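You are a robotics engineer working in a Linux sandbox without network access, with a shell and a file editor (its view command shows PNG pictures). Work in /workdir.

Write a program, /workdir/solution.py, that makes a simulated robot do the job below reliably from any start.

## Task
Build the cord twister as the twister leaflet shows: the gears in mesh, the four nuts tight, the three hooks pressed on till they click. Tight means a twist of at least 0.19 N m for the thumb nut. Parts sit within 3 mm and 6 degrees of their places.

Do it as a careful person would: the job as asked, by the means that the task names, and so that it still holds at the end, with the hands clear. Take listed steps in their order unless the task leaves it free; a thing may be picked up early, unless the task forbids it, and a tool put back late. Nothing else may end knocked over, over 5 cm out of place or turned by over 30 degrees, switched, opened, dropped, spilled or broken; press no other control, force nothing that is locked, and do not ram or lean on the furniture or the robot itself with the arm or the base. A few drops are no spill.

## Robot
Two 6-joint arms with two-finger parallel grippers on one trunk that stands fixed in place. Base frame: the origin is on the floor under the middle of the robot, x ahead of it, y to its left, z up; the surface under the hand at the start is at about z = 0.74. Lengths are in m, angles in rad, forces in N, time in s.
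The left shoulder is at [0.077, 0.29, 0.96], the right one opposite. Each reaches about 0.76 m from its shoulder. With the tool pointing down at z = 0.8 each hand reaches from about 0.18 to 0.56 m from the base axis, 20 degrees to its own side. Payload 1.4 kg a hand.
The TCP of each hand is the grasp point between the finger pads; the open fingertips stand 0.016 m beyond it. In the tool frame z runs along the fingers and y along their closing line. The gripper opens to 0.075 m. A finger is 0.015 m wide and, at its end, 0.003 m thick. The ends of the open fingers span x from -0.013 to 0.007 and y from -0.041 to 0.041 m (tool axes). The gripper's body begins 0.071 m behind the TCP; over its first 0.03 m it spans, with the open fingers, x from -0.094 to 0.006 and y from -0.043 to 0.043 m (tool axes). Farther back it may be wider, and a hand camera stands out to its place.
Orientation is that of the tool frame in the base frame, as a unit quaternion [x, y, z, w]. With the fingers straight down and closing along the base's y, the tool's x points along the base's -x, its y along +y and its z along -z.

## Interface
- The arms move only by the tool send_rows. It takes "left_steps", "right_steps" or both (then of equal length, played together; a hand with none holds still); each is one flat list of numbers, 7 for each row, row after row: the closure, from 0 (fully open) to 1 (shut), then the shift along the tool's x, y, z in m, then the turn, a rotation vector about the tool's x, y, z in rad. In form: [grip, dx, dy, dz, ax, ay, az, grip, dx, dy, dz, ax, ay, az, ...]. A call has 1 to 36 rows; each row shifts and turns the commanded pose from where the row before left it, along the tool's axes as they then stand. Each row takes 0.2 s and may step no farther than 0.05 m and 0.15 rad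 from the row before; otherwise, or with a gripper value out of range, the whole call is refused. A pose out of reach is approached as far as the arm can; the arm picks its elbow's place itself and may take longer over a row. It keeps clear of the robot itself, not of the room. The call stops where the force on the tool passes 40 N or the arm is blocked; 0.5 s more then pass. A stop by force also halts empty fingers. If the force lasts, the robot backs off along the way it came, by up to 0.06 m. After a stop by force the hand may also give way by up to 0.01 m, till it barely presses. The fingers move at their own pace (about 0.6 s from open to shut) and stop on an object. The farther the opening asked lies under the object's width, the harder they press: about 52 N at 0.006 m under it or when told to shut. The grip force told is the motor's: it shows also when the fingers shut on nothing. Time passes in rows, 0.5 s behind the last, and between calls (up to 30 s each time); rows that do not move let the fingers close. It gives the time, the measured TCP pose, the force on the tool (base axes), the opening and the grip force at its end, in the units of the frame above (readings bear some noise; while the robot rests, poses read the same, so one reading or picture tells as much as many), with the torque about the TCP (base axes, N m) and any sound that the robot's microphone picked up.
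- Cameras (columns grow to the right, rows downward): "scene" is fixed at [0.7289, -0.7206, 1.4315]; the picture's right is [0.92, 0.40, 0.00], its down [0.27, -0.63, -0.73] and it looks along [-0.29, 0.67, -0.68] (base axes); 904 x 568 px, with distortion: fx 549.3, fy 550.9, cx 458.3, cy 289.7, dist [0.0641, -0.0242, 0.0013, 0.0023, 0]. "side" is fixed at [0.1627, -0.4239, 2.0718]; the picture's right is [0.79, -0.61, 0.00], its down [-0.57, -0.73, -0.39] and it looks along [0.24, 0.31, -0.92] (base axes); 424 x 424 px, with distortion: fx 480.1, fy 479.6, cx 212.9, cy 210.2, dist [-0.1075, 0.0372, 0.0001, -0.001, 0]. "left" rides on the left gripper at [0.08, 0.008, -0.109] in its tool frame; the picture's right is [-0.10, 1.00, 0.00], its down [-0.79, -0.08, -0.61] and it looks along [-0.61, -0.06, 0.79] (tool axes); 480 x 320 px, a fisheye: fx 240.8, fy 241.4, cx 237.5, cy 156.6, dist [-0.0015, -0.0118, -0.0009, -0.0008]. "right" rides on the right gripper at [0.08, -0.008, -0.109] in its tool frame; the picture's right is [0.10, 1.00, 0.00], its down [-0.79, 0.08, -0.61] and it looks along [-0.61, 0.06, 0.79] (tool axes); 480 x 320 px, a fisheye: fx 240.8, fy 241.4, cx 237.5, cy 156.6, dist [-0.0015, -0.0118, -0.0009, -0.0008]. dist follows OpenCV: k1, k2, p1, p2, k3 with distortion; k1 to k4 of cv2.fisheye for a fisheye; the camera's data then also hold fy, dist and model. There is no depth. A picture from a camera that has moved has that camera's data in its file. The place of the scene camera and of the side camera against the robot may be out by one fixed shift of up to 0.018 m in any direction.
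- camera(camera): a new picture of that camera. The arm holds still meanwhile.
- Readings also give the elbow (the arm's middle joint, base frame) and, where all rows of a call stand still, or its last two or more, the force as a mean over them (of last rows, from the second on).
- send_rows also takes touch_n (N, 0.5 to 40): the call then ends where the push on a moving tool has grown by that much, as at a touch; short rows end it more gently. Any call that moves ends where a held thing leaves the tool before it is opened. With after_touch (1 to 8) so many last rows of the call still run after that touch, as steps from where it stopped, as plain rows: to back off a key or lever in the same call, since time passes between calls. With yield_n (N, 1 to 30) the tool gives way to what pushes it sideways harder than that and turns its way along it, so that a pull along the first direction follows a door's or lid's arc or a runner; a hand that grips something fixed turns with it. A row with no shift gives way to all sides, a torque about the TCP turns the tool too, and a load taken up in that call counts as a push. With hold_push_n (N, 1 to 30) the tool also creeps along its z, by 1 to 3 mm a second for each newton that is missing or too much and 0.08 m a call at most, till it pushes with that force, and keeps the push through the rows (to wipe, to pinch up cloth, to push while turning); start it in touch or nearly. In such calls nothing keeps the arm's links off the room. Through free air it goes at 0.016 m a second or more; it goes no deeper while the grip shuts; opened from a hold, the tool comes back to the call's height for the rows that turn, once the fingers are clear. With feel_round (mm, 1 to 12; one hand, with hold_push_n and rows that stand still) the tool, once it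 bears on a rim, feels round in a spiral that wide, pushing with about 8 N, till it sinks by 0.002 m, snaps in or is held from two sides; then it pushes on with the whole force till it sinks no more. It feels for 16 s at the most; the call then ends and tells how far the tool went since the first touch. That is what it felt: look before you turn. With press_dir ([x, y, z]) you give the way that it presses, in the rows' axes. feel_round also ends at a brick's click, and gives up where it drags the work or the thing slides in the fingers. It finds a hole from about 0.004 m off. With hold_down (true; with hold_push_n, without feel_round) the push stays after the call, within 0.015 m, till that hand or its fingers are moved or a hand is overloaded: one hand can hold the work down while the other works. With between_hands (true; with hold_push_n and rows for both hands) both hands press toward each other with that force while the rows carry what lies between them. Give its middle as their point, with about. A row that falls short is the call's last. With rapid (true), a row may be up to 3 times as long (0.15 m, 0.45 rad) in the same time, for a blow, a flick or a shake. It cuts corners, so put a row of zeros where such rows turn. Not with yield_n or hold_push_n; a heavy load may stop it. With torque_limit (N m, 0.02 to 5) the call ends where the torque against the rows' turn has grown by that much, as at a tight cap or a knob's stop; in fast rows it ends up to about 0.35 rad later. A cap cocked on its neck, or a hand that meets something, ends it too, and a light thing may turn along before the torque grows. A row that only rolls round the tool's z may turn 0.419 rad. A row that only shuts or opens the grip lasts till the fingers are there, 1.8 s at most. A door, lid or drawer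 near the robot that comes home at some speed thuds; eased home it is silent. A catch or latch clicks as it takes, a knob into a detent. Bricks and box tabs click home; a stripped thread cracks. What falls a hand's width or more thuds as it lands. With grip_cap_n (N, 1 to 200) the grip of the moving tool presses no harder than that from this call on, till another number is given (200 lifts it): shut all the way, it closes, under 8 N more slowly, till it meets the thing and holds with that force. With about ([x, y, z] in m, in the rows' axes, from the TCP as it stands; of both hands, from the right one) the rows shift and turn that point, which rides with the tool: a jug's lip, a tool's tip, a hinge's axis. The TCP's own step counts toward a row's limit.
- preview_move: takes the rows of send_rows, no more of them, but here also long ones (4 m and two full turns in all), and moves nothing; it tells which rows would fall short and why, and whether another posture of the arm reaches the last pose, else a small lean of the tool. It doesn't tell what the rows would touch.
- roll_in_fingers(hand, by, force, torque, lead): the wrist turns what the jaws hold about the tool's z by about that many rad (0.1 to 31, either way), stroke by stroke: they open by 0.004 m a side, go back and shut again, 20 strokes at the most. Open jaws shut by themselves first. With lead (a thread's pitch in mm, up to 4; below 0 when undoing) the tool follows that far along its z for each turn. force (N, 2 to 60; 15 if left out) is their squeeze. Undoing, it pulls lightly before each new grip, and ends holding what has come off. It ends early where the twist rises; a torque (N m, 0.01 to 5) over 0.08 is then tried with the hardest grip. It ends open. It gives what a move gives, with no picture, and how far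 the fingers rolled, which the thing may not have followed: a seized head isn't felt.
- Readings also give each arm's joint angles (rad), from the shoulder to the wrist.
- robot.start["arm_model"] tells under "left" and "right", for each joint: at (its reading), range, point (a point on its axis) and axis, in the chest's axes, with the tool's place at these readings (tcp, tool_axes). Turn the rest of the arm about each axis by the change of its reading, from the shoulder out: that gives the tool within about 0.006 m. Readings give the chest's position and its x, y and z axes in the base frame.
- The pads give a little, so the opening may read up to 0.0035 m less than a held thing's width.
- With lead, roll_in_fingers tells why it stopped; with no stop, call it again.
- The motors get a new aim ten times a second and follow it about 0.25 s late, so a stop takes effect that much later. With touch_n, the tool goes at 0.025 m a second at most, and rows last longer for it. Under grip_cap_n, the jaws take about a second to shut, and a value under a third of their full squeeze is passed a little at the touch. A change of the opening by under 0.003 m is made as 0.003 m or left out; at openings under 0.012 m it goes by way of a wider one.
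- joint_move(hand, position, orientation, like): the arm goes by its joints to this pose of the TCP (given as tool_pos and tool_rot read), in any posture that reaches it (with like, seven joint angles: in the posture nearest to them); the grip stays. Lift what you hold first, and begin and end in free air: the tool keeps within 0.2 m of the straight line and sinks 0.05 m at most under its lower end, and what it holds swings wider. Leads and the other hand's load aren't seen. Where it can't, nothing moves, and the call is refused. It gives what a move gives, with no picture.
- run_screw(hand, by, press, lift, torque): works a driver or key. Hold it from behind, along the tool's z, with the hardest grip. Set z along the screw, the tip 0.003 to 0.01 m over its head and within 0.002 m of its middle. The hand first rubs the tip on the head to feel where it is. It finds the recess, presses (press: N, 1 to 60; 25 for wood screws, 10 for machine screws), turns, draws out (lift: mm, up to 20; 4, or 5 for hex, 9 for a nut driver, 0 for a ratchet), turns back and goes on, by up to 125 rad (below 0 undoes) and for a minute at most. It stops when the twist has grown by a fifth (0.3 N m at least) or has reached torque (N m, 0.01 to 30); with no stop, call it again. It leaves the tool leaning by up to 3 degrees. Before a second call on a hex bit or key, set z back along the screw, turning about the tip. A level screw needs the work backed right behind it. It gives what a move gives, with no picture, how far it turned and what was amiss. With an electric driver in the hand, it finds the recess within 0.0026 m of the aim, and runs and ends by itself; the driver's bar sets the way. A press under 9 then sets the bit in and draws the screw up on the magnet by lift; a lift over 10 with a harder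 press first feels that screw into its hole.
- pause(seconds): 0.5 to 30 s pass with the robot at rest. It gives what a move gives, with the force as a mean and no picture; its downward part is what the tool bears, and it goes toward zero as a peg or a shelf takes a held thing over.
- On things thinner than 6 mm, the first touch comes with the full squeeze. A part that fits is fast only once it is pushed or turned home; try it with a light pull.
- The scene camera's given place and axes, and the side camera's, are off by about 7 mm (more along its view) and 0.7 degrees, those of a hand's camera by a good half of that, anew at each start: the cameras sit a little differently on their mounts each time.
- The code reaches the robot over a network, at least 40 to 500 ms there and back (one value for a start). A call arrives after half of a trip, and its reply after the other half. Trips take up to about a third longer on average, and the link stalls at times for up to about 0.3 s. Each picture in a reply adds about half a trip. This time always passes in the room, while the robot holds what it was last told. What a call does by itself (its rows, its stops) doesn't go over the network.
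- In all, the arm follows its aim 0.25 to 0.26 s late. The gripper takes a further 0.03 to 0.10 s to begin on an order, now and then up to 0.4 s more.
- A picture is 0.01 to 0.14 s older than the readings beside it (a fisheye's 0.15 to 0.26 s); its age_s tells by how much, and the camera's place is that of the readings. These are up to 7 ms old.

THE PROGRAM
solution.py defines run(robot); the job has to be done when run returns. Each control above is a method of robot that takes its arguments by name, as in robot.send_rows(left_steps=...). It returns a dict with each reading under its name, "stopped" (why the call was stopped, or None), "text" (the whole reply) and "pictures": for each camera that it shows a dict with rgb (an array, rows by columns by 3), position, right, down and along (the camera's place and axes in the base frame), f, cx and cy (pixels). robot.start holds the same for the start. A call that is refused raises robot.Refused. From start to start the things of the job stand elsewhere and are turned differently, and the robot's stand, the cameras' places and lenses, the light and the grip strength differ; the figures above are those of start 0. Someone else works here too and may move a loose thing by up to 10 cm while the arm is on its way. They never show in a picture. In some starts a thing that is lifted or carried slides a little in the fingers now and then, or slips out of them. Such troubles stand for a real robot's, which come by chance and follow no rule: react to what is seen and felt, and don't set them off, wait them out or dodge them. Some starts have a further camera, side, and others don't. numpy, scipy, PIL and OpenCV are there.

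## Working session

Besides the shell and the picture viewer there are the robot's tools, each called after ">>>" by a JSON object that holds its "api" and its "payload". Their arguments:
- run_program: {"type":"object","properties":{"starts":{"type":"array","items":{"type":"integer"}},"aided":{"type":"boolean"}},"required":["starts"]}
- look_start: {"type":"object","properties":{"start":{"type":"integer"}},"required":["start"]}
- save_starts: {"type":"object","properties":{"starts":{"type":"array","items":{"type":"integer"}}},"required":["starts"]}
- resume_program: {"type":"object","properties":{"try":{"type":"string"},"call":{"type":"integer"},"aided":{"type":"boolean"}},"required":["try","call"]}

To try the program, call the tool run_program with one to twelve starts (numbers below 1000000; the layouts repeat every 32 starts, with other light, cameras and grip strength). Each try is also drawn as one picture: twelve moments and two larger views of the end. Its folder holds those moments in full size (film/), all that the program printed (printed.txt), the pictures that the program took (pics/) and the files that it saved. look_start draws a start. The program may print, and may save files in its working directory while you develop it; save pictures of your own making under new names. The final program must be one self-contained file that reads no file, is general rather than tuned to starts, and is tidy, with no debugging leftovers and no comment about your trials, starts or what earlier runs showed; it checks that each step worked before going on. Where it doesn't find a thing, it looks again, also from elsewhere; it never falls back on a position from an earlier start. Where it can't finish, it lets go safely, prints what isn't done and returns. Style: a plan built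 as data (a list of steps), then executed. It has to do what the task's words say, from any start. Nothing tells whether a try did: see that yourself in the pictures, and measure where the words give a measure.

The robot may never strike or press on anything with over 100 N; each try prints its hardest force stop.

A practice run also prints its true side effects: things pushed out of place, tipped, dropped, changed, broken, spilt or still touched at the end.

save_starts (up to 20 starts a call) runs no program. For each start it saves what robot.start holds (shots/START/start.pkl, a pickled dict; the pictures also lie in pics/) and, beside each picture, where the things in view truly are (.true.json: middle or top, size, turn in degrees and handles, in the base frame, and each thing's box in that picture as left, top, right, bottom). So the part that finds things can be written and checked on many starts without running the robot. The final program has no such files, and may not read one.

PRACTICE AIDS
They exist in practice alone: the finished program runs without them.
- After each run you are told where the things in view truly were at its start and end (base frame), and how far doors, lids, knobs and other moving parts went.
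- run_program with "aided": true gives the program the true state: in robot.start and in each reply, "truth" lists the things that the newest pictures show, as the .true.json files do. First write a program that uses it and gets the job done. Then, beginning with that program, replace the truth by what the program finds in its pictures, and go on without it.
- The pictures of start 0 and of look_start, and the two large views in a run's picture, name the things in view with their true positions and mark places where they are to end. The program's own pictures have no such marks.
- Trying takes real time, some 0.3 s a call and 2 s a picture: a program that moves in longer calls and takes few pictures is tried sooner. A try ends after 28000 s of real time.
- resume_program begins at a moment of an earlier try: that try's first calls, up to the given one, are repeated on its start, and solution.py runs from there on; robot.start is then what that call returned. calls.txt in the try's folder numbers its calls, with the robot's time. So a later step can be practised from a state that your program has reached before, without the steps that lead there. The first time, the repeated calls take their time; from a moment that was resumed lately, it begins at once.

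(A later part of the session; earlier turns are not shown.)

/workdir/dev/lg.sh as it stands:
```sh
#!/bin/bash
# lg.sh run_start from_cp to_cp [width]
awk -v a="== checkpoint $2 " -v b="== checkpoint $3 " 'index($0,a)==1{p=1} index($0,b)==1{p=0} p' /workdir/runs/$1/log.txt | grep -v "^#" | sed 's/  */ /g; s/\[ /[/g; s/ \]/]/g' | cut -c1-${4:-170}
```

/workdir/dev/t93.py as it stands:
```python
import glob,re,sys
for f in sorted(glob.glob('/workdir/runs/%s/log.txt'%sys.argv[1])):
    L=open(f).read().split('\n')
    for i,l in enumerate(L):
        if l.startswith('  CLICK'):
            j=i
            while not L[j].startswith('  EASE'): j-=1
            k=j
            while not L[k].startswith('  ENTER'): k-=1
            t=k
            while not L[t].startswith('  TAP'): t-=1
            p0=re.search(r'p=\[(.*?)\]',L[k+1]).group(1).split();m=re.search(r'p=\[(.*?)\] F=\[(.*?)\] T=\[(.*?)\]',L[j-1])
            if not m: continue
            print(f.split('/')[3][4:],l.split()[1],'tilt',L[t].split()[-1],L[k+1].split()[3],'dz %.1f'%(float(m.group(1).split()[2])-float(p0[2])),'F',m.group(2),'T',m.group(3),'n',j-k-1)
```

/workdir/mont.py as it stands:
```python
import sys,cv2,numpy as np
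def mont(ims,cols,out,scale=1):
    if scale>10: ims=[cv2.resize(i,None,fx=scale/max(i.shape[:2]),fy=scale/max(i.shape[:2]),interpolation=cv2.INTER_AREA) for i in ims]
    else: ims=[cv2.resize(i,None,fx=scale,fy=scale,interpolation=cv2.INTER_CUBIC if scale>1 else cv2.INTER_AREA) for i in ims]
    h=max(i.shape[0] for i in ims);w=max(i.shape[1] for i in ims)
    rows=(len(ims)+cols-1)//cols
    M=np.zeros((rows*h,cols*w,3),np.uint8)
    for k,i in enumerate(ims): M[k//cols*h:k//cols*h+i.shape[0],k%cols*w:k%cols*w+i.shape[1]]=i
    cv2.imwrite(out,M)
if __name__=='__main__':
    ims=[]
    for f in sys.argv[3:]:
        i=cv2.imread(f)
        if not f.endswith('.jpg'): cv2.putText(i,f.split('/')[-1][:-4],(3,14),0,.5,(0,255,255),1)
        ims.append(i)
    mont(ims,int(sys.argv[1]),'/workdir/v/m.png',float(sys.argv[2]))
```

View /workdir/runs/041_start92/film.png

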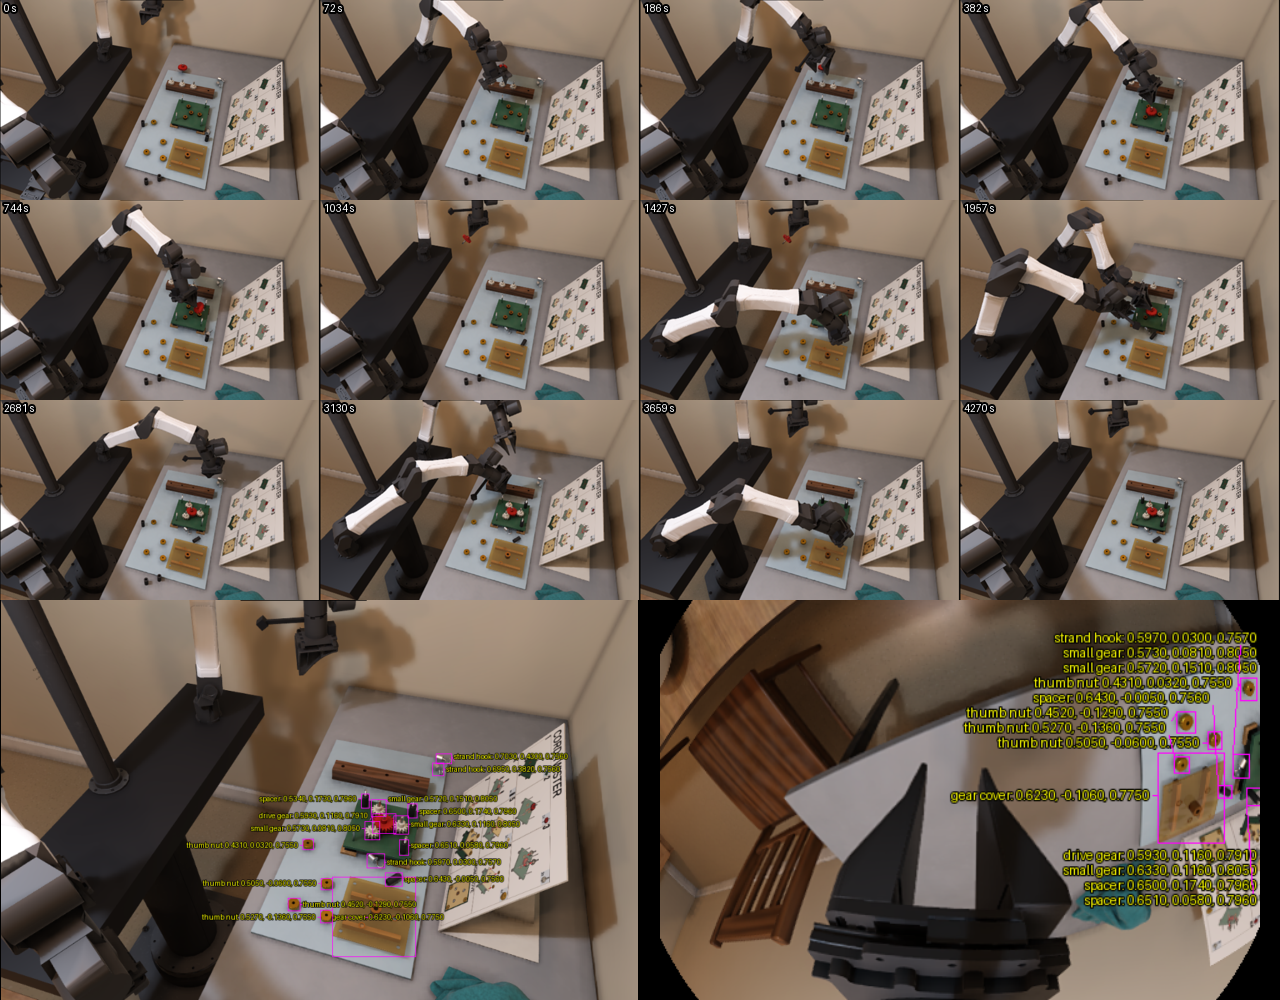

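```bash
cd /workdir && bash dev/lg.sh 041_start92 3 4 150 | grep -v "SIGHT\|EASE\|track\|INSPECT" | tail -n +121 | head -40; echo ......; bash dev/lg.sh 041_start92 7 11 170 | grep -v "SIGHT\|EASE\|track\|INSPECT\|IDENT\|LINED\|CROSS" | head -70
```

```text
 IDENT ov[216, 217, 218] hook at [617. -5. 744.] asked [622. 13. 756.] sc 0.42 tilt 97.0 head -111.0 5.5s TRUE [-19. 36. 13.] tilt 90 yaw -128.0
 PLAN drive gear at [435. 365. 771.] spots 0 1.6s -> left cost 1.2 w 7 tilt 16>70 final True to [585. 114. 756.]
 LINED [0.7 0.5 44.8]mm [-0. -0.3 0.]deg
 TAP drive gear blocked free [-0.1 -0. 0.4] [0.1 0. 0.1] end [4.7 -2.2 -7.4] tilt 70
 ENTER True [4. -4. -6.5]mm [-0.5 -1. 0.]deg F [-0.9 0.5 -0.5]
 SLID False [6.1 -3.6 19.5]mm [-1. -2.2 -0.]deg rest 0.0
 WATCH True 0.2s dist 267.0 elev 30.0 apart 93.0
 CROSS
 CROSS
 LINED [1. 0.5 44.7]mm [-0.2 -0.6 -0.4]deg
 TAP drive gear blocked free [-0.1 -0.3 1.4] [-0.2 -0.5 -0.6] end [2.3 0.5 -2.6] tilt 70
 ENTER True [-0.4 0.5 -5.5]mm [-0. -0.4 0.]deg F [-1.4 -0.1 0.6]
 SLID True [-0.3 0. -0.6]mm [-0.2 -1.2 0.3]deg rest 0.0
 GAUGE ov228 drive gear True h 0.7 sc 0.59/ 0.44 TRUE [6. -0. -0.] tilt 0 yaw 61.0
 PLAN hook at [617. -5. 744.] spots 0 0.0s -> None
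 PLAN hook at [617. -5. 744.] spots 0 0.0s -> None
 PUSH worth 7.0 hook at [31. -119. -34.] 5s left gap 0 tilt 36.0 q [-36. 66. 65. 15. 17. 97.] by [7. -7. 0.] rod None
 PUSH? worth 7.0 hook at [31. -119. -34.] 3s left gap 0.0074 tilt 24.0 q [-34. 64. 49. 41. -3. 81.] by [7. -7. 0.] rod None
 PUSH? worth 7.0 hook at [31. -119. -34.] 3s right gap 0.0074 tilt 45.0 q [35. 54. 75. 19. -35. 104.] by [7. -7. 0.] rod None
 DO PUSH
 IDENT ov[230, 231] hook at [639. -6. 762.] asked [624. -12. 756.] sc 0.46 tilt 95.0 head 41.0 3.7s TRUE [-43. 35. -5.] tilt 90 yaw -123.0
 IDENT ov[232, 233, 234] hook at [626. -24. 754.] asked [639. -6. 756.] sc 0.38 tilt 93.0 head -130.0 5.7s TRUE [-30. 53. 3.] tilt 90 yaw -123.0
 IDENT ov[235, 236] hook at [622. -14. 774.] asked [626. -21. 756.] sc 0.35 tilt 95.0 head 47.0 3.9s TRUE [-26. 43. -17.] tilt 90 yaw -123.0
 IDENT ov[237, 238, 239] hook at [626. -23. 757.] asked [622. -14. 756.] sc 0.36 tilt 85.0 head -132.0 4.6s TRUE [-30. 52. -0.] tilt 90 yaw -123.0
 IDENT ov[240, 241] hook at [644. 1. 764.] asked [648. 5. 756.] sc 0.21 tilt 6.0 head 48.0 3.3s TRUE [-48. 28. -7.] tilt 90 yaw -123.0
 IDENT ov[242, 243, 244] hook at [640. -8. 754.] asked [644. 1. 756.] sc 0.39 tilt 86.0 head 50.0 5.1s TRUE [-44. 37. 3.] tilt 90 yaw -123.0
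 IDENT ov[245, 246] hook at [588. 34. 754.] asked [604. 20. 756.] sc 0.26 tilt 95.0 head 140.0 3.5s TRUE [8. -5. 3.] tilt 90 yaw -123.0
 IDENT ov[247, 248, 249] hook at [589. 50. 767.] asked [588. 34. 756.] sc 0.24 tilt 66.0 head 57.0 4.7s TRUE [7. -21. -10.] tilt 90 yaw -123.0
 IDENT ov[250, 251] hook at [345. -78. 775.] asked [352. -69. 748.] sc 0.16 tilt 5.0 head -30.0 2.7s TRUE [251. 107. -18.] tilt 90 yaw -123.0
 IDENT ov[252, 253] hook at [456. -124. 751.] asked [465. -122. 756.] sc 0.19 tilt 94.0 head -134.0 2.7s TRUE [140. 153. 6.] tilt 90 yaw -123.0
 IDENT ov[254, 255, 256] hook at [446. -128. 767.] asked [456. -124. 756.] sc 0.14 tilt 106.0 head -74.0 4.2s TRUE [150. 157. -10.] tilt 90 yaw -123.0
 IDENT ov[257, 258] hook at [536. -132. 755.] asked [535. -128. 756.] sc 0.16 tilt 90.0 head -138.0 2.7s TRUE [60. 161. 2.] tilt 90 yaw -123.0
 IDENT ov[259, 260] hook at [649. 0. 739.] asked [650. 9. 756.] sc 0.50 tilt 97.0 head 49.0 3.1s TRUE [-53. 29. 18.] tilt 90 yaw -123.0
 IDENT ov[261, 262, 263] hook at [639. -3. 749.] asked [649. 0. 756.] sc 0.42 tilt 92.0 head 49.0 4.8s TRUE [-43. 32. 8.] tilt 90 yaw -123.0
 IDENT ov[264, 265] hook at [627. -25. 749.] asked [626. -19. 756.] sc 0.42 tilt 94.0 head -126.0 3.2s TRUE [-31. 54. 8.] tilt 90 yaw -123.0
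 IDENT ov[266, 267, 268] hook at [625. -26. 749.] asked [627. -25. 756.] sc 0.43 tilt 95.0 head -127.0 5.0s TRUE [-29. 55. 8.] tilt 90 yaw -123.0
 IDENT ov[269, 270] hook at [548. -200. 729.] asked [551. -218. 748.] sc 0.28 tilt 123.0 head 89.0 2.7s TRUE [48. 229. 28.] tilt 90 yaw -123.0
 IDENT ov[271, 272, 273] hook at [540. -213. 738.] asked [548. -200. 748.] sc 0.13 tilt 89.0 head -108.0 3.8s TRUE [56. 242. 19.] tilt 90 yaw -123.0
 IDENT ov[274, 275] hook at [385. 419. 741.] asked [378. 435. 748.] sc 0.27 tilt 92.0 head -94.0 2.6s TRUE [309. -37. 15.] tilt 90 yaw -143.0
 IDENT ov[276, 277, 278] hook at [386. 431. 751.] asked [385. 419. 748.] sc 0.24 tilt 3.0 head -159.0 4.0s TRUE [308. -49. 5.] tilt 90 yaw -143.0
......
== checkpoint 7 call 994 slide spacer 1 on real 2216 cpu 600 MB 501
 PLAN spacer at [681. 4. 766.] spots 0 1.0s -> left cost 1.9 w 16 tilt 55>55 final True to [643. 173. 813.]
!!! slide spacer 1 on: the spacer is not where it was
!!! slide spacer 1 on: a spacer is nowhere to be seen
 PLAN spacer at [647. 185. 767.] spots 0 0.9s -> None
 PLAN spacer at [381. 1. 766.] spots 0 0.4s -> left cost 0.2 w 16 tilt 35>35 final True to [643. 173. 813.]
 TAP spacer blocked free [0.4 -0.1 -0.6] [-0.1 0.1 0.3] end [0.6 -0.5 -3.9] tilt 34
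 ENTER True [-2.3 -1.1 -10.8]mm [-0. 0.5 0.1]deg F [2.8 -0.2 -0.6]
 SLID True [-2.9 -2.3 8.8]mm [0. -0.1 0.2]deg rest 12.0
 GAUGE ov356 spacer True h -0.3 sc 0.71/ 0.29 TRUE [5. 0. 0.] tilt 0 yaw -16.0
== checkpoint 8 call 1182 slide spacer 2 on real 2424 cpu 651 MB 501
 PLAN spacer at [647. 185. 767.] spots 0 0.2s -> None
 PLAN spacer at [532. -224. 758.] spots 0 0.4s -> right cost 0.6 w 16 tilt 55>55 final True to [644. 57. 813.]
 TAP spacer blocked free [0.3 0.4 -0.2] [0.4 -0.2 -0.] end [1.3 -0.1 -2.2] tilt 55
 ENTER True [0.5 -1.2 -10.2]mm [-0.1 0.5 0.1]deg F [-4. -1.9 -0.9]
 JIGGLE 1.0
 SLID True [1.6 -0.7 6.2]mm [0.3 -0.2 0.1]deg rest 12.0
 GAUGE ov362 spacer True h 0.2 sc 0.76/ 0.57 TRUE [6. 0. 0.] tilt 0 yaw 20.0
== checkpoint 9 call 1222 slide spacer 3 on real 2472 cpu 653 MB 501
 PLAN spacer at [647. 185. 767.] spots 0 1.7s -> None
 PLAN spacer at [487. -252. 758.] spots 0 0.5s -> right cost 0.5 w 16 tilt 50>50 final True to [527. 172. 813.]
 TAP spacer blocked free [1. 1.8 0.4] [0.6 -0.5 0.1] end [1. 1.8 0.4] tilt 49
 ENTER True [4. 5. -4.8]mm [1. -1. -0.1]deg F [0.8 1.1 0.9]
 SLID False [6.1 6.5 7.7]mm [2. -1.7 -0.1]deg rest 12.0
 WATCH True 0.1s dist 311.0 elev 37.0 apart 114.0
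 TAP spacer blocked free [0.1 0.3 -0.1] [0.1 -0.3 -0.1] end [0.2 -0.2 -2.6] tilt 55
 ENTER True [0. -1.2 -8.1]mm [-0.1 -0.1 -0.2]deg F [-0.1 0.1 0.]
 JIGGLE 1.0
 JIGGLE 1.7
 JIGGLE 2.5
 SLID False [4.3 1.9 8.5]mm [1.1 -1.5 -1.]deg rest 12.0
 TAP spacer IN free [0.5 -0.1 -0.5] [-0. 0. 0.] end [0.7 0.4 -7.] tilt 48
 ENTER True [0.7 0.4 -5.5]mm [0.1 -0. 0.]deg F [1.2 1. -0.3]
 JIGGLE 1.0
 JIGGLE 1.7
 SLID True [-0. 1.1 10.2]mm [0.1 0.2 -0.5]deg rest 12.0
 GAUGE ov380 spacer True h -0.0 sc 0.56/ 0.28 TRUE [7. 1. 0.] tilt 0 yaw 6.0
== checkpoint 10 call 1329 slide spacer 4 on real 2602 cpu 661 MB 570
 PLAN spacer at [647. 185. 767.] spots 0 1.3s -> None
 PLAN spacer at [647. 185. 767.] spots 2 4.0s -> None
 PUSH worth 1.0 spacer at [62. 70. -11.] 1s None
!!! slide spacer 4 on: no hand can bring a spacer to its place
 PLAN spacer at [647. 185. 767.] spots 0 1.4s -> None
 PLAN spacer at [647. 185. 767.] spots 2 4.3s -> None
 PUSH worth 1.0 spacer at [62. 70. -11.] 1s None
!!! slide spacer 4 on: no hand can bring a spacer to its place
 PLAN spacer at [647. 185. 767.] spots 0 1.5s -> None
 PLAN spacer at [647. 185. 767.] spots 2 4.5s -> None
 PUSH worth 1.0 spacer at [62. 70. -11.] 1s None
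!!! slide spacer 4 on: no hand can bring a spacer to its place
 PLAN spacer at [647. 185. 767.] spots 0 1.6s -> None
 PLAN spacer at [647. 185. 767.] spots 2 4.8s -> None
 PUSH worth 1.0 spacer at [62. 70. -11.] 1s None
!!! slide spacer 4 on: no hand can bring a spacer to its place
 PLAN spacer at [647. 185. 767.] spots 0 1.6s -> None
 PLAN spacer at [647. 185. 767.] spots 2 4.5s -> None
 PUSH worth 1.0 spacer at [62. 70. -11.] 1s None
!!! slide spacer 4 on: no hand can bring a spacer to its place
 PLAN spacer at [647. 185. 767.] spots 0 1.4s -> None
 PLAN spacer at [647. 185. 767.] spots 2 4.1s -> None
 PUSH worth 1.0 spacer at [62. 70. -11.] 1s None
!!! slide spacer 4 on: no hand can bring a spacer to its place
 PLAN spacer at [647. 185. 767.] spots 0 1.4s -> None
 PLAN spacer at [647. 185. 767.] spots 2 4.5s -> None
 PUSH worth 1.0 spacer at [62. 70. -11.] 1s None
!!! slide spacer 4 on: no hand can bring a spacer to its place
 PLAN spacer at [647. 185. 767.] spots 0 1.5s -> None
 PLAN spacer at [647. 185. 767.] spots 2 4.6s -> None
 PUSH worth 1.0 spacer at [62. 70. -11.] 1s None
!!! slide spacer 4 on: no hand can bring a spacer to its place
```

```bash
cd /workdir && cat src/d_parts.py && cat src/j_find.py
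```

```text
# ---------------------------------------------------------------- the kit (mm)

TABLE_LEVEL, MAT_LEVEL, PLATE_LEVEL = 0.740, 0.748, 0.778
SHAFT_CIRCLE = 40.5
BUSHES = [(0.0, 0.0)] + [(SHAFT_CIRCLE * np.cos(a), SHAFT_CIRCLE * np.sin(a)) for a in np.radians([0, 120, 240])]
STUDS = [(58.0, 58.0), (58.0, -58.0), (-58.0, 58.0), (-58.0, -58.0)]
BUSH_TOP, STUD_TOP = 12.2, 54.3

BASE = Shape(
    cylinders=[(x, y, 0, BUSH_TOP, 9.3) for x, y in BUSHES] + [(x, y, 0, STUD_TOP, 2.8) for x, y in STUDS],
    hulls=[box((-78, -78, -8), (78, 78, 0))],
    marks=[square_marks(78, 78, 0), square_marks(78, 78, -8)]
    + [ring_marks(x, y, z, r) for x, y in BUSHES for z, r in ((0, 9.3), (BUSH_TOP, 9.3), (BUSH_TOP, 3.5))],
    sides=[(x, y, 0, BUSH_TOP, 9.3) for x, y in BUSHES])


def gear_shape(teeth, root, tip, bottom, top, hub_top, height):
    hub, shaft = 7.9, 3.7
    flank = np.array([(root, -2.15), (tip, -1.0), (tip, 1.0), (root, 2.15)])
    marks = [ring_marks(0, 0, z, r) for z, r in ((top, hub), (hub_top, hub), (hub_top, shaft), (height, 2.3))]
    hulls = []
    for spin in about("z", np.arange(teeth) * 2 * np.pi / teeth):
        faces = [np.c_[flank, [z] * 4] @ spin.T for z in (bottom, top)]
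        hulls.append(np.vstack(faces))
        for a, b, c, d in faces:
            marks += [path_marks([a, b]), path_marks([c, d]), np.r_[(b + c) / 2, unit(c - b)][None]]
    round_parts = [(0, 0, 0, height, shaft), (0, 0, top, hub_top, hub)]
    return Shape(round_parts + [(0, 0, bottom, top, root)], hulls, marks,
                 sides=[(0, 0, 1, bottom, shaft), round_parts[1], (0, 0, hub_top, height - 2, shaft)],
                 bulk=Shape(round_parts + [(0, 0, bottom, top, tip)]))


DRIVE_GEAR = gear_shape(20, 22.0, 27.0, 34.0, 43.2, 54.5, 70.0)
DRIVE_DISC = Shape([(0, 0, 34, 43.2, 25.5), (0, 0, 43.2, 54.5, 7.9)])
SMALL_GEAR = gear_shape(12, 12.0, 16.9, 11.7, 20.8, 32.2, 52.0)
SPACER = Shape([(0, 0, 0, 35.5, 7.9)], marks=[ring_marks(0, 0, z, r) for z in (0, 35.5) for r in (7.9, 3.8)])
NUT = Shape([(0, 0, 0, 6, 6.9), (0, 0, 6, 14, 12.4)],
            marks=[ring_marks(0, 0, z, r) for z, r in ((0, 3.1), (0, 6.9), (6, 6.9), (6, 12.4), (14, 12.4), (14, 3.1))])
HOOK = Shape([(0, 0, 0, 17, 8.7)], marks=[ring_marks(0, 0, z, r) for z, r in ((0, 3.9), (0, 8.7), (17, 8.7))],
             wire=[(0, 0, 17), (0, 0, 23.5)] + [(6.9 * np.cos(a), 0, 33.2 + 6.9 * np.sin(a))
                                                for a in np.radians(np.arange(-45, 176, 20))],
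             bulk=Shape([(0, 0, 0, 17, 8.7), (0, 0, 17, 25, 1.5), (0, 0, 25, 41, 8)]))
COVER = Shape(
    cylinders=[(0, 0, 4, 22.5, 10.8)], hulls=[box((-72, -72, 0), (72, 72, 4))],
    marks=[square_marks(72, 72, 0), square_marks(72, 72, 4)]
    + [ring_marks(0, 0, z, r) for z, r in ((4, 10.8), (22.5, 10.8), (22.5, 4.3))]
    + [ring_marks(x, y, 4, 3.7) for x, y in STUDS] + [ring_marks(x, y, 4, 6.9) for x, y in BUSHES[1:]])
SHAFT_END = Shape([(0, 0, 41, 51, 3.7)], marks=[ring_marks(0, 0, 52.5, 2.3)])
TWISTER = Shape(hulls=[box((-72, -72, 0), (72, 72, 58))])

# The work station, in the axes of the base.
MAT = Shape(hulls=[box((-205, -322, -60), (125, 320, -30))])
STOPS = Shape(hulls=[box((-82, -82, -30), (82, 82, -21))])
RACK = Shape(hulls=[box((-171, 155, -30), (85, 195.5, 8))])
RACK_HOLES = [(-25, 175), (-85, 175), (-145, 175)]
RAILS = Shape(hulls=[box((-25, -268, -30), (95, -180, -14))])
LEAFLET = Shape(hulls=[[(x, y, z) for y in (-212, 212) for x, z in ((0, 0), (158, 276), (212, 0))]])
LEAFLET_PLACE = np.array([175, 38, -36]) * MM
TABLE = Shape(hulls=[box((-245, -1000, -136), (1000, 1000, -38))])

# The robot's own stand, in the robot's axes.
STAND = Shape(cylinders=[(60, y, 850, 1000, 75) for y in (-300, 300)],
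              hulls=[box((-100, -450, 794), (177, 450, 866)), box((-100, -125, 600), (125, 125, 808))])

# ---------------------------------------------------------------- finding parts

CELL = 2 * MM
BENCH = np.array([(-244, -470), (240, 470)]) * MM


def tones(rgb):
    """Brightness (as a logarithm), yellowness and redness of colours."""
    red, green, blue = np.moveaxis(rgb, -1, 0)
    total = red + green + blue + 25
    return np.stack([np.log(total), (green - blue) / total, (red - green) / total], -1)


def blurred(image, sigma):
    return cv2.GaussianBlur(np.asarray(image, np.float32), (0, 0), sigma / CELL)


def bench_level(base, points):
    """The height of the mat or the table under the points."""
    local = apply(inverse(base.frame), points)[..., :2]
    return np.where(((local > MAT.low[:2]) & (local < MAT.high[:2])).all(-1), MAT_LEVEL, TABLE_LEVEL)


class Chart:
    """The bench as seen from above, merged from several shots, at a height over it.

    Its layers tell how much detail, darkness, yellow and red each cell has beyond the bench around it.
    """

    def __init__(self, base, shots, screens, height):
        x, y = np.meshgrid(*[np.arange(low, high, CELL) for low, high in BENCH.T], indexing="ij")
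        self.points = apply(base.frame, np.dstack([x, y, 0 * x]).reshape(-1, 3)).reshape(x.shape + (3,))
        self.points[..., 2] = bench_level(base, self.points) + height
        coarse = self.points[1::3, 1::3]
        total, self.weight = np.zeros(x.shape + (4,)), np.zeros(x.shape)
        for shot in shots:
            rays = coarse.reshape(-1, 3) - shot.eye
            behind = shot.eye + rays * (1 - height / rays[:, 2:])
            seen = shot.shows(behind, screens, grown=3 * MM) & (apply(inverse(base.frame), behind)[:, 0] > TABLE.low[0])
            seen = cv2.resize(np.float32(seen).reshape(coarse.shape[:2]), x.shape[::-1]) > 0.5
            if seen.any():
                rays = self.points - shot.eye
                sharpness = rays[..., 2] ** 2 / (rays * rays).sum(-1) ** 2.5
                weight = seen * np.clip(blurred(seen, 4 * MM) * 2.5 - 1.2, 0, 1) * sharpness
                total += weight[..., None] * self.measure(tones(shot.sample(shot.pixels(self.points))), seen)
                self.weight += weight
        self.layer = dict(zip(("detail", "dark", "yellow", "red"), np.moveaxis(total, -1, 0) / (self.weight + 3)))

    @staticmethod
    def measure(tone, seen):
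        def mean(values, sigma):
            return blurred(values * seen[..., None], sigma) / (blurred(seen, sigma)[..., None] + 0.02)

        smooth = mean(tone, 3 * MM)
        across, down = np.gradient(tone[..., 0])
        xx, xy, yy = np.moveaxis(mean(np.dstack([across * across, across * down, down * down]), 5 * MM), -1, 0)
        detail = np.sqrt(np.maximum((xx + yy) / 2 - np.hypot((xx - yy) / 2, xy), 0))
        dark = mean(tone, 30 * MM)[..., 0] - smooth[..., 0]
        return np.dstack([detail, dark, smooth[..., 1:] - np.median(tone[seen][:, 1:], 0)])

    def places(self, kind):
        """Places that look like a part of the kind, the likeliest first."""
        layer, (size, least) = self.layer[kind.colour], LOOKS[kind.colour]
        if kind is LID:
            layer, size, least = np.minimum(layer, 0.1), 40 * MM, 0.04
        plain = np.clip(1.5 - np.hypot(self.layer["yellow"], self.layer["red"]) / 0.1, 0, 1)
        layer = blurred(layer * (plain if kind.colour in ("dark", "detail") else 1), size)
        top = cv2.dilate(layer, cv2.getStructuringElement(cv2.MORPH_ELLIPSE, (2 * int(20 * MM / CELL) + 1,) * 2))
        cells = np.argwhere((layer >= top) & (layer > least))
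        return [self.points[cell] for cell in sorted(map(tuple, cells), key=lambda cell: -layer[cell])]

    def cloth(self):
        """The blue-green cloth as a body, if it is on the chart."""
        teal = cv2.erode(np.uint8(self.layer["red"] < -0.1), np.ones((7, 7), np.uint8))
        count, labels, stats, _ = cv2.connectedComponentsWithStats(teal)
        if count < 2 or stats[1:, 4].max() < 100:
            return []
        rim = self.points[labels == 1 + stats[1:, 4].argmax()][:, :2] / MM
        return [Body(Shape(hulls=[[(x, y, z) for x, y in rim[ConvexHull(rim).vertices] for z in (0, 55)]]),
                     pose(place=TABLE_LEVEL * UP))]


# For each layer of the chart: the size of a part's mark on it, and the least height of that mark.
LOOKS = {"red": (12 * MM, 0.06), "yellow": (4 * MM, 0.07), "dark": (4 * MM, 0.3), "detail": (5 * MM, 0.03)}


def find_leaflet(base, shots):
    """The leaflet's body, from the step in brightness along its foot and its sides."""
    slope = unit(LEAFLET.corners[0][1] - LEAFLET.corners[0][0])
    foot = np.outer(np.linspace(-0.15, 0.15, 16), [0, 1, 0])
    sides = np.vstack([np.outer(np.linspace(0.02, 0.12, 6), slope) + [0, y, 0] for y in (-0.212, 0.212)])

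    def best(frames, edge, inward):
        total = 0
        for shot in shots:
            points = apply(frames, np.vstack([edge + 7 * MM * inward, edge - 7 * MM * inward])).reshape(-1, 3)
            pixels = shot.pixels(points).reshape(len(frames), -1, 2)
            light = tones(shot.sample(pixels))[..., 0].reshape(len(frames), 2, -1)
            seen = shot.shows(points).reshape(light.shape).all(1)
            total = total + (np.clip(light[:, 0] - light[:, 1], -0.4, 0.4) * seen).sum(1)
        return frames[total.argmax()]

    ahead, yaw = grid(np.arange(-34, 50, 3) * MM, np.radians(np.arange(-10, 11, 2)))
    frame = best(base.frame @ pose(about("z", yaw), LEAFLET_PLACE + np.outer(ahead, [1, 0, 0])), foot, slope)
    along = frame @ pose(place=np.outer(np.arange(-60, 61, 3) * MM, [0, 1, 0]))
    return Body(LEAFLET, best(along, sides, -np.sign(sides) * [0, 1, 0]))


def attitudes(tilt, fineness=22):
    """Rotations that give a part's axis the tilt (in degrees), with headings all round."""
    count = 1 + int(fineness * abs(np.sin(tilt * DEG)))
    return about("z", np.arange(count) * 2 * np.pi / count) @ about("y", tilt * DEG)


def colour_fits(kind, shot, body):
    """Whether the picture has the kind's colour where the body is."""
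    inner = apply(body.frame, 0.3 * body.shape.middle + 0.7 * body.shape.skin)
    around = body.middle + ring_marks(0, 0, 0, body.shape.radius + 8 * MM, 4 * MM)[:, :3]
    light, yellow, red = np.moveaxis(tones(shot.sample(shot.pixels(inner)))
                                     - np.median(tones(shot.sample(shot.pixels(around))), 0), -1, 0)
    share = {"red": red > 0.1, "yellow": (yellow > 0.05) & (red < 2 * yellow), "dark": light < -0.5,
             "detail": (np.hypot(yellow, red) < 0.1) & (light > -0.9)}[kind.colour].mean()
    return share > 0.4


def sheen(shot, hook):
    """By how much the brightness of the hook's barrel changes more round it than along it, as on bare metal."""
    facing = heading(apply(inverse(hook.frame), shot.eye))
    angle, z = np.meshgrid(facing + np.arcsin(np.linspace(-0.8, 0.8, 11)), np.linspace(3, 14, 6))
    points = apply(hook.frame, np.dstack([8.7 * np.cos(angle), 8.7 * np.sin(angle), z]) * MM)
    light = tones(shot.sample(shot.pixels(points)))[..., 0]
    profile = np.median(light, 0)
    return np.median(abs(np.diff(profile))) - abs(light - profile).mean()


def follow(kind, body, shots, others):
    """The body after matching it in the shots, which may disagree a little, and how well it fits them."""
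    for shot in shots + shots:
        body = track(Body(body.shape, body.frame, body.doubt + spread(3 * MM, 1 * DEG)), shot, others)[0]
    body = Body(body.shape, body.frame, spread(3 * MM, 0.5 * DEG))
    bodies, scores, shares = map(np.array, zip(*[track(body, shot, others) for shot in shots]))
    if kind is STRAND_HOOK and body.frame[2, 2] < 0.99:
        scores += 2.5 * np.clip(max(map(sheen, shots, bodies)) - 0.035, -0.04, 0.02)
    core = apply(body.frame, kind.core)[None]
    solids = [other for other in others if isinstance(other, Part) or other.shape in (RACK, STOPS)]
    clashes = any(solid.distance(core)[0] < 4.5 * MM for solid in solids)
    likely = not clashes and any(colour_fits(kind, shot, body) for shot in shots)
    return body, likely * scores @ shares / max(shares.sum(), 0.55 * len(shots))


def likeliest(fits, shots, others):
    """Of pairs of a body and how well it fits the shots, the best; the more of it is in view, the better."""
    return max(fits, key=lambda fit: fit[1] * sum(len(shot.outline(fit[0], others)[0]) for shot in shots) ** 0.25)


def red_outlines(place, level, shots, others):
    """Frames of the drive gear on the level whose outline is most like the red patch near the place."""
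    frames = [[laid_on(DRIVE_GEAR, axes, np.r_[place[:2], level]) for axes in attitudes(tilt, 60)]
              for tilt in DRIVE.tilts + DRIVE.leans]
    views = []
    for shot in shots:
        across = about("z", heading(place - shot.eye))[:, 1]
        offsets = np.stack(grid(*[np.arange(-54, 55, 3) * MM] * 2), -1)
        points = place + offsets @ [across, np.cross(across, unit(place - shot.eye))]
        points = points[shot.shows(points, [body for body in others if body.shape is not MAT])]
        red = tones(shot.sample(shot.pixels(points)))[:, 2] > 0.24 if len(points) else []
        if np.sum(red) > 10:
            views.append((shot, 2 * points - shot.eye, red))

    def covering(frame):
        overlap, shifts = 0, [np.zeros(3)] * (not views)
        for shot, behind, red in views:
            shifts.append(np.zeros(3))
            for _ in range(3):
                covered = Body(DRIVE_DISC, shifted(frame, shifts[-1])).hides(shot.eye, behind)
                if covered.any():
                    seen, due = shot.on_level(shot.pixels([behind[red].mean(0), behind[covered].mean(0)]), place[2])
                    shifts[-1] = shifts[-1] + seen - due
            overlap += (red & covered).sum() / (red | covered).sum()
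        return overlap, shifted(frame, np.mean(shifts, 0))

    peaks = []
    for ring in frames:
        found = [covering(frame) for frame in ring]
        overlaps = np.array([overlap for overlap, _ in found])
        peaks += itertools.compress(found, overlaps >= np.maximum(np.roll(overlaps, 1), np.roll(overlaps, -1)))
    return [frame for _, frame in sorted(peaks, key=lambda peak: -peak[0])[:5]]


def identify(kind, place, level, shots, others):
    """The pose of a part of the kind that rests on the level near the place, and how well it fits the shots."""
    shape = kind.shape
    doubt = spread(np.array([1, 1, 0.3]) * np.clip(0.3 * shape.radius, 6 * MM, 12 * MM), 7 * DEG)
    others = [b for b in others if b.distance(place[None], 0.15)[0] < 0.15]

    def rough(frame):
        return sum(shot.slide(Body(shape, frame, doubt), others)[1] for shot in shots)

    def tried(frame, flaw, count):
        fits = [follow(kind, Body(shape, twisted, doubt), shots, others)
                for twisted in sorted(frame @ twists, key=rough, reverse=True)[:count]]
        return [(body, score - flaw) for body, score in fits]

    steps = {0: 1, 1: 60 if kind is LID else 8}.get(kind.teeth, 3)
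    twists = pose(about("z", np.arange(steps) * 2 * np.pi / max(kind.teeth, 1) / steps))
    if kind is DRIVE:
        fits = [found for frame in red_outlines(place, level, shots, others) for found in tried(frame, -0.06, 2)]
        return likeliest(fits, shots, others)
    guesses = []
    for tilt in kind.tilts + kind.leans:
        frames = [laid_on(shape, axes, np.r_[place[:2], level]) for axes in attitudes(tilt)]
        if kind is STRAND_HOOK:
            frames += [shifted(frame, (place - apply(frame, kind.core)) * [1, 1, 0]) for frame in frames]
        flaw = 0.04 * (tilt in kind.leans)
        scores = np.array([rough(frame) for frame in frames]) - 2 * flaw
        guesses += [(score + (score == scores.max() and not flaw), frame, flaw) for score, frame in zip(scores, frames)]
    guesses = sorted(guesses, key=lambda guess: -guess[0])[:10]
    fits = [found for _, frame, flaw in guesses for found in tried(frame, flaw, max(1, 6 // len(guesses)))]
    best = likeliest(fits, shots, others)[0].frame
    if not kind.meshes:
        fits += tried(best, 0, 2) + tried(best @ pose(FLIPPED, 2 * kind.core), 0, 3)
    return likeliest(fits, shots, others)
```

```bash
cd /workdir && python mont.py 6 210 runs/041_start92/ov/{097,098,101,102,103,104,105,106,107,150,151,152,153,154,245,246,247,248}.jpg
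```

```text
(no output)
```

View /workdir/v/m.png

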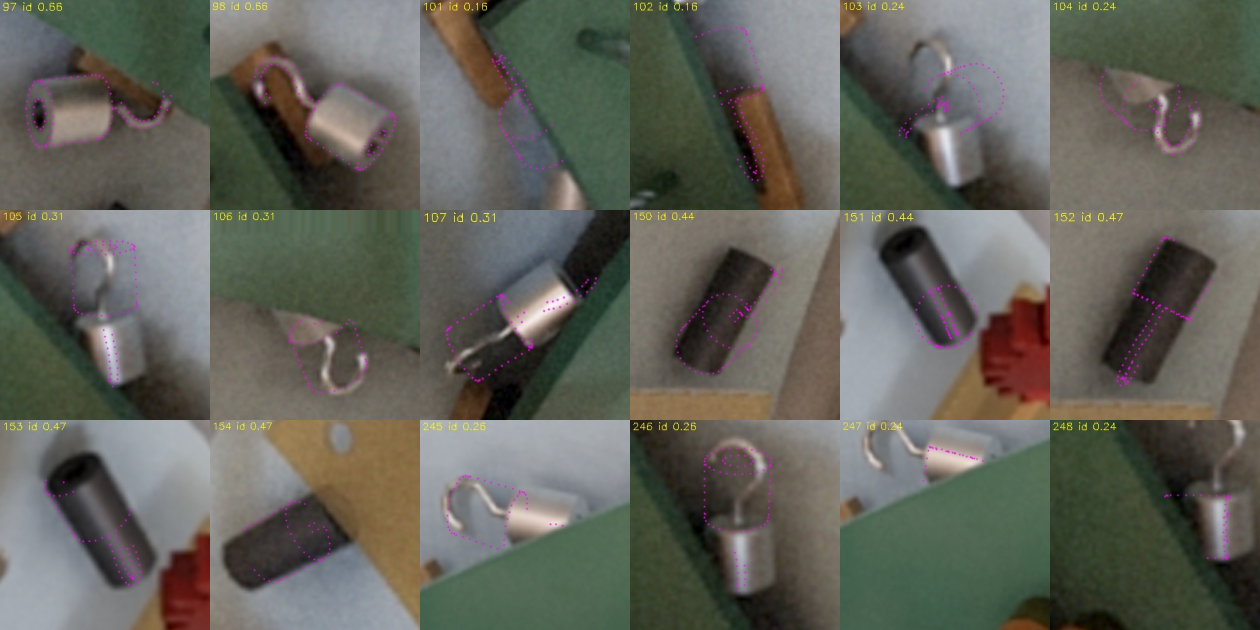

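```bash
cd /workdir && python dev/t93.py '041_start*' | awk '$2=="False" || $NF>10'; bash dev/lg.sh 041_start67 17 18 150 | grep  "PLAN\|TAP\|ENTER\|CLICK\|!!!\|WATCH"; echo; bash dev/lg.sh 041_start85 18 19 150 | grep -v "SIGHT\|EASE\|track" | head -70
```

```text
start67 False tilt 80 l dz -23.5 F -2.7, 0.6, 29.9 T -0.25, -0.16, 0.06 n 14
start67 False tilt 78 l dz -24.1 F -1.4, 1.3, 30.9 T -0.13, -0.51, 0.09 n 15
start67 False tilt 79 l dz -19.0 F -3.0, 1.5, 30.4 T -0.15, -0.5, 0.1 n 13
 PLAN hook at [439. 154. 757.] spots 0 1.4s -> right cost 6.2 w 17 tilt -10>80 final True to [627. 116. 822.]
 PLAN hook at [533. 352. 756.] spots 0 0.2s -> None
 PLAN hook at [399. 325. 757.] spots 0 1.3s -> left cost 5.3 w 17 tilt -10>80 final True to [627. 116. 822.]
 PLAN hook at [439. 154. 757.] spots 3 2.0s -> left cost 5.6 w 17 tilt 0>0 final False to [415. 134. 756.]
 TAP hook blocked free [0. 0.1 -0.3] [-0. -0.1 0.1] end [1.8 -0.9 -4.2] tilt 81
 ENTER False [2.3 -1. -3.1]mm [-0.9 -3.4 -0.6]deg F [-2.7 0.9 4.8]
 WATCH True 0.3s dist 203.0 elev 22.0 apart 113.0
 TAP hook blocked free [-0.5 0.5 0.9] [0.1 -0. 0.1] end [3.1 -0.9 -4.5] tilt 80
 ENTER True [1.8 1.8 -5.7]mm [-0.1 -0.8 -0.1]deg F [0.3 1.1 -0.7]
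 CLICK False [1.9 0.4 -1.6]mm [-0.9 -1.9 -0.8]deg
 TAP hook IN free [0.5 0.6 -0.8] [0. -0.2 0.5] end [0.5 0.6 -6.] tilt 78
 ENTER True [0.5 0.6 -4.5]mm [-0. -0.1 0.3]deg F [-1.6 0.6 0.9]
 CLICK False [-0.6 -0.3 -1.4]mm [-0.5 -1.4 -0.3]deg
 TAP hook blocked free [-0.3 -0.3 0.4] [0. -0.3 0.] end [2. -1.4 -4.] tilt 79
 ENTER True [-1. 1.5 -9.8]mm [0.3 0.2 0.4]deg F [1.1 0. 0.]
 CLICK False [0.7 -0.3 -1.3]mm [-0.3 -1.4 -0.5]deg
!!! press hook 1 on: the hook binds before it is down
 PLAN hook at [439. 154. 757.] spots 0 1.2s -> right cost 6.2 w 17 tilt -10>80 final True to [627. 116. 822.]
 PLAN hook at [533. 352. 756.] spots 0 0.2s -> None
 PLAN hook at [436. 404. 756.] spots 0 0.4s -> left cost 2.7 w 17 tilt -15>75 final True to [627. 116. 819.]
 TAP hook blocked free [-0.4 0.2 1.3] [0.2 -0.3 0.2] end [1.2 -0.9 -2.4] tilt 76
 ENTER False [4.1 -1.4 -2.]mm [-1.2 -2.5 0.5]deg F [-1.2 0.3 1.8]
 WATCH True 0.1s dist 263.0 elev 25.0 apart 102.0
 TAP hook blocked free [0. 0.2 0.5] [0. 0. 0.4] end [2.1 -0.9 -2.7] tilt 76
 ENTER True [-0.4 -0.2 -5.9]mm [0.3 0.5 0.]deg F [0.5 -0.3 -0.6]
 CLICK True [-1.3 -1.4 -1.1]mm [-0.1 0.7 -0.1]deg

== checkpoint 18 call 722 press hook 2 on real 1322 cpu 149 MB 466
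 PLAN hook at [384. 279. 757.] spots 0 0.2s -> left cost 7.2 w 17 tilt 50>-40 final True to [575. 155. 819.]
 PLAN hook at [633. 382. 757.] spots 0 0.6s -> left cost 3.4 w 17 tilt -15>75 final True to [575. 155. 819.]
 INSPECT ov153 sc 0.32 sh 0.76 moved [0.1 0.1 0.1]mm [0.2 -0.6 -0.2]deg at [9.2 0.1 18.2] tilt 89.2 TRUE [-4. -8. 0.] tilt 90 yaw 174.0
 INSPECT ov154 sc 0.39 sh 0.76 moved [-0.1 -0.1 -0.2]mm [-0.1 0.1 0.]deg at [9.1 0.1 18.1] tilt 0.1 TRUE [-5. -5. 1.] tilt 1 yaw 14.0
 SHAFT [-0.6 0.9 0.1]mm [0. 0. 0.]deg
 LINED [0.4 0.1 20.4]mm [0.2 0.1 0.2]deg
 TAP hook blocked free [-0.4 -0.3 0.1] [0.2 0.2 0.4] end [3.3 0.5 -1.2] tilt 75
 ENTER False [4.9 1.4 0.4]mm [-0.3 -2.7 1.8]deg F [-1.1 0.8 4.1]
 WATCH True 0.2s dist 321.0 elev 19.0 apart 81.0
 INSPECT ov155 sc 0.38 sh 0.76 moved [-0. -0. -0.]mm [-0.1 0. -0.]deg at [9.1 0. 18.] tilt 0.2 TRUE [-6. -7. 1.] tilt 1 yaw 14.0
 SHAFT [-0.4 0.6 0.1]mm [0. 0. 0.]deg
 CROSS
 SHAFT [0. 0. 0.]mm [0. 0. 0.]deg
 INSPECT ov156 sc 0.47 sh 0.26 moved [4.2 0.6 -6.]mm [0.1 -0.3 -0.1]deg at [13.3 0.7 12.1] tilt 0.5 TRUE [-4. -2. 3.] tilt 1 yaw 14.0
 INSPECT ov157 sc 0.35 sh 0.76 moved [-0.9 -0. 1.]mm [-0.6 7.8 -1.5]deg at [12.4 0.6 13.1] tilt 7.6 TRUE [-2. -6. 3.] tilt 1 yaw 14.0
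 SHAFT [-0.5 0.8 0.1]mm [0. 0. 0.]deg
 CROSS
 SHAFT [-0.4 -0.1 -0.]mm [0. 0. 0.]deg
 INSPECT ov158 sc 0.56 sh 0.36 moved [1.3 0.3 -2.1]mm [0.2 0. -0.]deg at [13.7 0.9 11.] tilt 7.6 TRUE [-3. -3. 4.] tilt 1 yaw 14.0
 INSPECT ov159 sc 0.30 sh 0.82 moved [-0.1 0.1 0.1]mm [-0.5 0.5 -0.3]deg at [13.6 1. 11.1] tilt 1.3 TRUE [0. -4. 4.] tilt 7 yaw 14.0
 SHAFT [0. 0. 0.]mm [0. 0. 0.]deg
 CROSS
 SHAFT [-0.5 -0.1 0.]mm [0. 0. 0.]deg
 INSPECT ov160 sc 0.54 sh 0.33 moved [2. 0.2 -2.6]mm [0.5 0.1 0.1]deg at [15.7 1.2 8.5] tilt 1.3 TRUE [-1. -2. 5.] tilt 7 yaw 14.0
 LINED [-0.4 0.7 20.3]mm [0. 0. 0.2]deg
 TAP hook blocked free [0.2 0.3 0.5] [0.1 0.1 0.1] end [1.8 -0. -4.8] tilt 83
 ENTER False [3.9 -0.3 -3.4]mm [-1.6 -3. 2.]deg F [-1.8 0.7 3.8]
 INSPECT ov161 sc 0.31 sh 0.81 moved [-1.6 0.1 1.8]mm [-0.2 0.6 -0.7]deg at [14. 1.3 10.4] tilt 1.2 TRUE [0. -6. 4.] tilt 8 yaw 14.0
 SHAFT [0. 0. 0.]mm [0. 0. 0.]deg
 CROSS
 SHAFT [-1. -0.2 -0.]mm [0. 0. 0.]deg
 INSPECT ov162 sc 0.64 sh 0.31 moved [1.1 0.3 -2.1]mm [0.4 -0.1 -0.1]deg at [15.1 1.6 8.3] tilt 1.1 TRUE [-1. -3. 4.] tilt 8 yaw 14.0
 LINED [-0.5 -0.4 20.9]mm [-0.1 0.3 0.2]deg
 TAP hook blocked free [-0.1 0.4 -0.4] [0. 0.4 0.2] end [1.8 -0.2 -4.6] tilt 84
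 ENTER False [3.9 -2.2 -3.]mm [-1.1 -1.7 0.5]deg F [-0.8 1. 3.]
 INSPECT ov163 sc 0.26 sh 0.82 moved [0.1 0. 0.]mm [0.2 0.2 -0.1]deg at [15.2 1.6 8.3] tilt 0.8 TRUE [3. -5. 5.] tilt 9 yaw 14.0
 SHAFT [0. 0. 0.]mm [0. 0. 0.]deg
 CROSS
 SHAFT [-0.8 -0.2 -0.]mm [0. 0. 0.]deg
 INSPECT ov164 sc 0.62 sh 0.31 moved [-0.3 0. 0.2]mm [0.8 -0.1 0.1]deg at [14.9 1.7 8.6] tilt 0.6 TRUE [0. -3. 3.] tilt 9 yaw 14.0
 LINED [-0.5 0.4 19.3]mm [-0.6 -0.3 0.2]deg
 TAP hook blocked free [-0.2 0.1 -0.2] [-0.4 0. 0.1] end [1.8 -1.6 -4.5] tilt 83
 ENTER False [4.2 -1.1 -3.6]mm [-1.9 -3.1 1.6]deg F [-1. 0.2 5.6]
 INSPECT ov165 sc 0.36 sh 0.81 moved [-1.6 -0.7 2.]mm [0.1 -5.1 -0.4]deg at [13.4 1. 10.5] tilt 4.9 TRUE [1. -4. 3.] tilt 9 yaw 14.0
 SHAFT [0. 0. 0.]mm [0. 0. 0.]deg
 CROSS
 SHAFT [-0.8 -0.2 -0.]mm [0. 0. 0.]deg
 INSPECT ov166 sc 0.56 sh 0.30 moved [0.6 -0.1 -0.3]mm [0.7 0.4 0.3]deg at [14. 0.8 10.2] tilt 4.5 TRUE [-1. -3. 4.] tilt 9 yaw 14.0
 INSPECT ov167 sc 0.39 sh 0.80 moved [-0.4 -0.2 -0.1]mm [0.2 -0. 0.]deg at [13.6 0.6 10.1] tilt 0.4 TRUE [2. -5. 3.] tilt 5 yaw 13.0
 SHAFT [0. 0. 0.]mm [0. 0. 0.]deg
 CROSS
 SHAFT [-0.7 -0.3 -0.]mm [0. 0. 0.]deg
 INSPECT ov168 sc 0.68 sh 0.27 moved [1. 0. -1.2]mm [1.1 0.1 0.3]deg at [14.6 0.7 8.9] tilt 0.3 TRUE [-0. -3. 2.] tilt 5 yaw 13.0
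 LINED [-1. 0.1 20.3]mm [0.1 0.1 0.1]deg
 TAP hook blocked free [-0.5 -0.4 0.6] [0.2 0.4 -0.2] end [2.6 -0.4 -4.] tilt 79
 ENTER False [4.5 -0.2 -2.7]mm [-1.2 -2.9 1.7]deg F [-2.8 0.6 4.3]
 INSPECT ov169 sc 0.39 sh 0.81 moved [-0.4 0.1 -0.1]mm [0.2 0.1 -0.]deg at [14.2 0.8 8.8] tilt 0.7 TRUE [3. -4. 3.] tilt 5 yaw 14.0
 SHAFT [0. 0. 0.]mm [0. 0. 0.]deg
 CROSS
 SHAFT [-0.7 -0.2 -0.]mm [0. 0. 0.]deg
 INSPECT ov170 sc 0.61 sh 0.29 moved [-0. -0.1 0.2]mm [0.7 0.1 0.2]deg at [14.2 0.7 9.] tilt 0.3 TRUE [-0. -3. 2.] tilt 5 yaw 14.0
 LINED [-1.1 -0.7 20.4]mm [-0.3 -0.1 0.3]deg
 TAP hook blocked free [-0.5 0.2 -0.8] [-0.4 -0. 0.2] end [1. -0.9 -3.8] tilt 79
 ENTER False [2.9 -1.4 -2.1]mm [-1.4 -1.8 0.8]deg F [-1.8 0.1 3.8]
 INSPECT ov171 sc 0.39 sh 0.81 moved [-0.2 0.1 0.1]mm [0.1 0. -0.2]deg at [14. 0.8 9.2] tilt 0.8 TRUE [3. -4. 3.] tilt 5 yaw 14.0
 SHAFT [0. 0. 0.]mm [0. 0. 0.]deg
 CROSS
 SHAFT [-0.4 -0. 0.]mm [0. 0. 0.]deg
 INSPECT ov172 sc 0.70 sh 0.24 moved [0.5 0.1 -0.8]mm [0.5 -0. 0.1]deg at [14.5 0.9 8.4] tilt 0.7 TRUE [-0. -3. 3.] tilt 5 yaw 14.0
```

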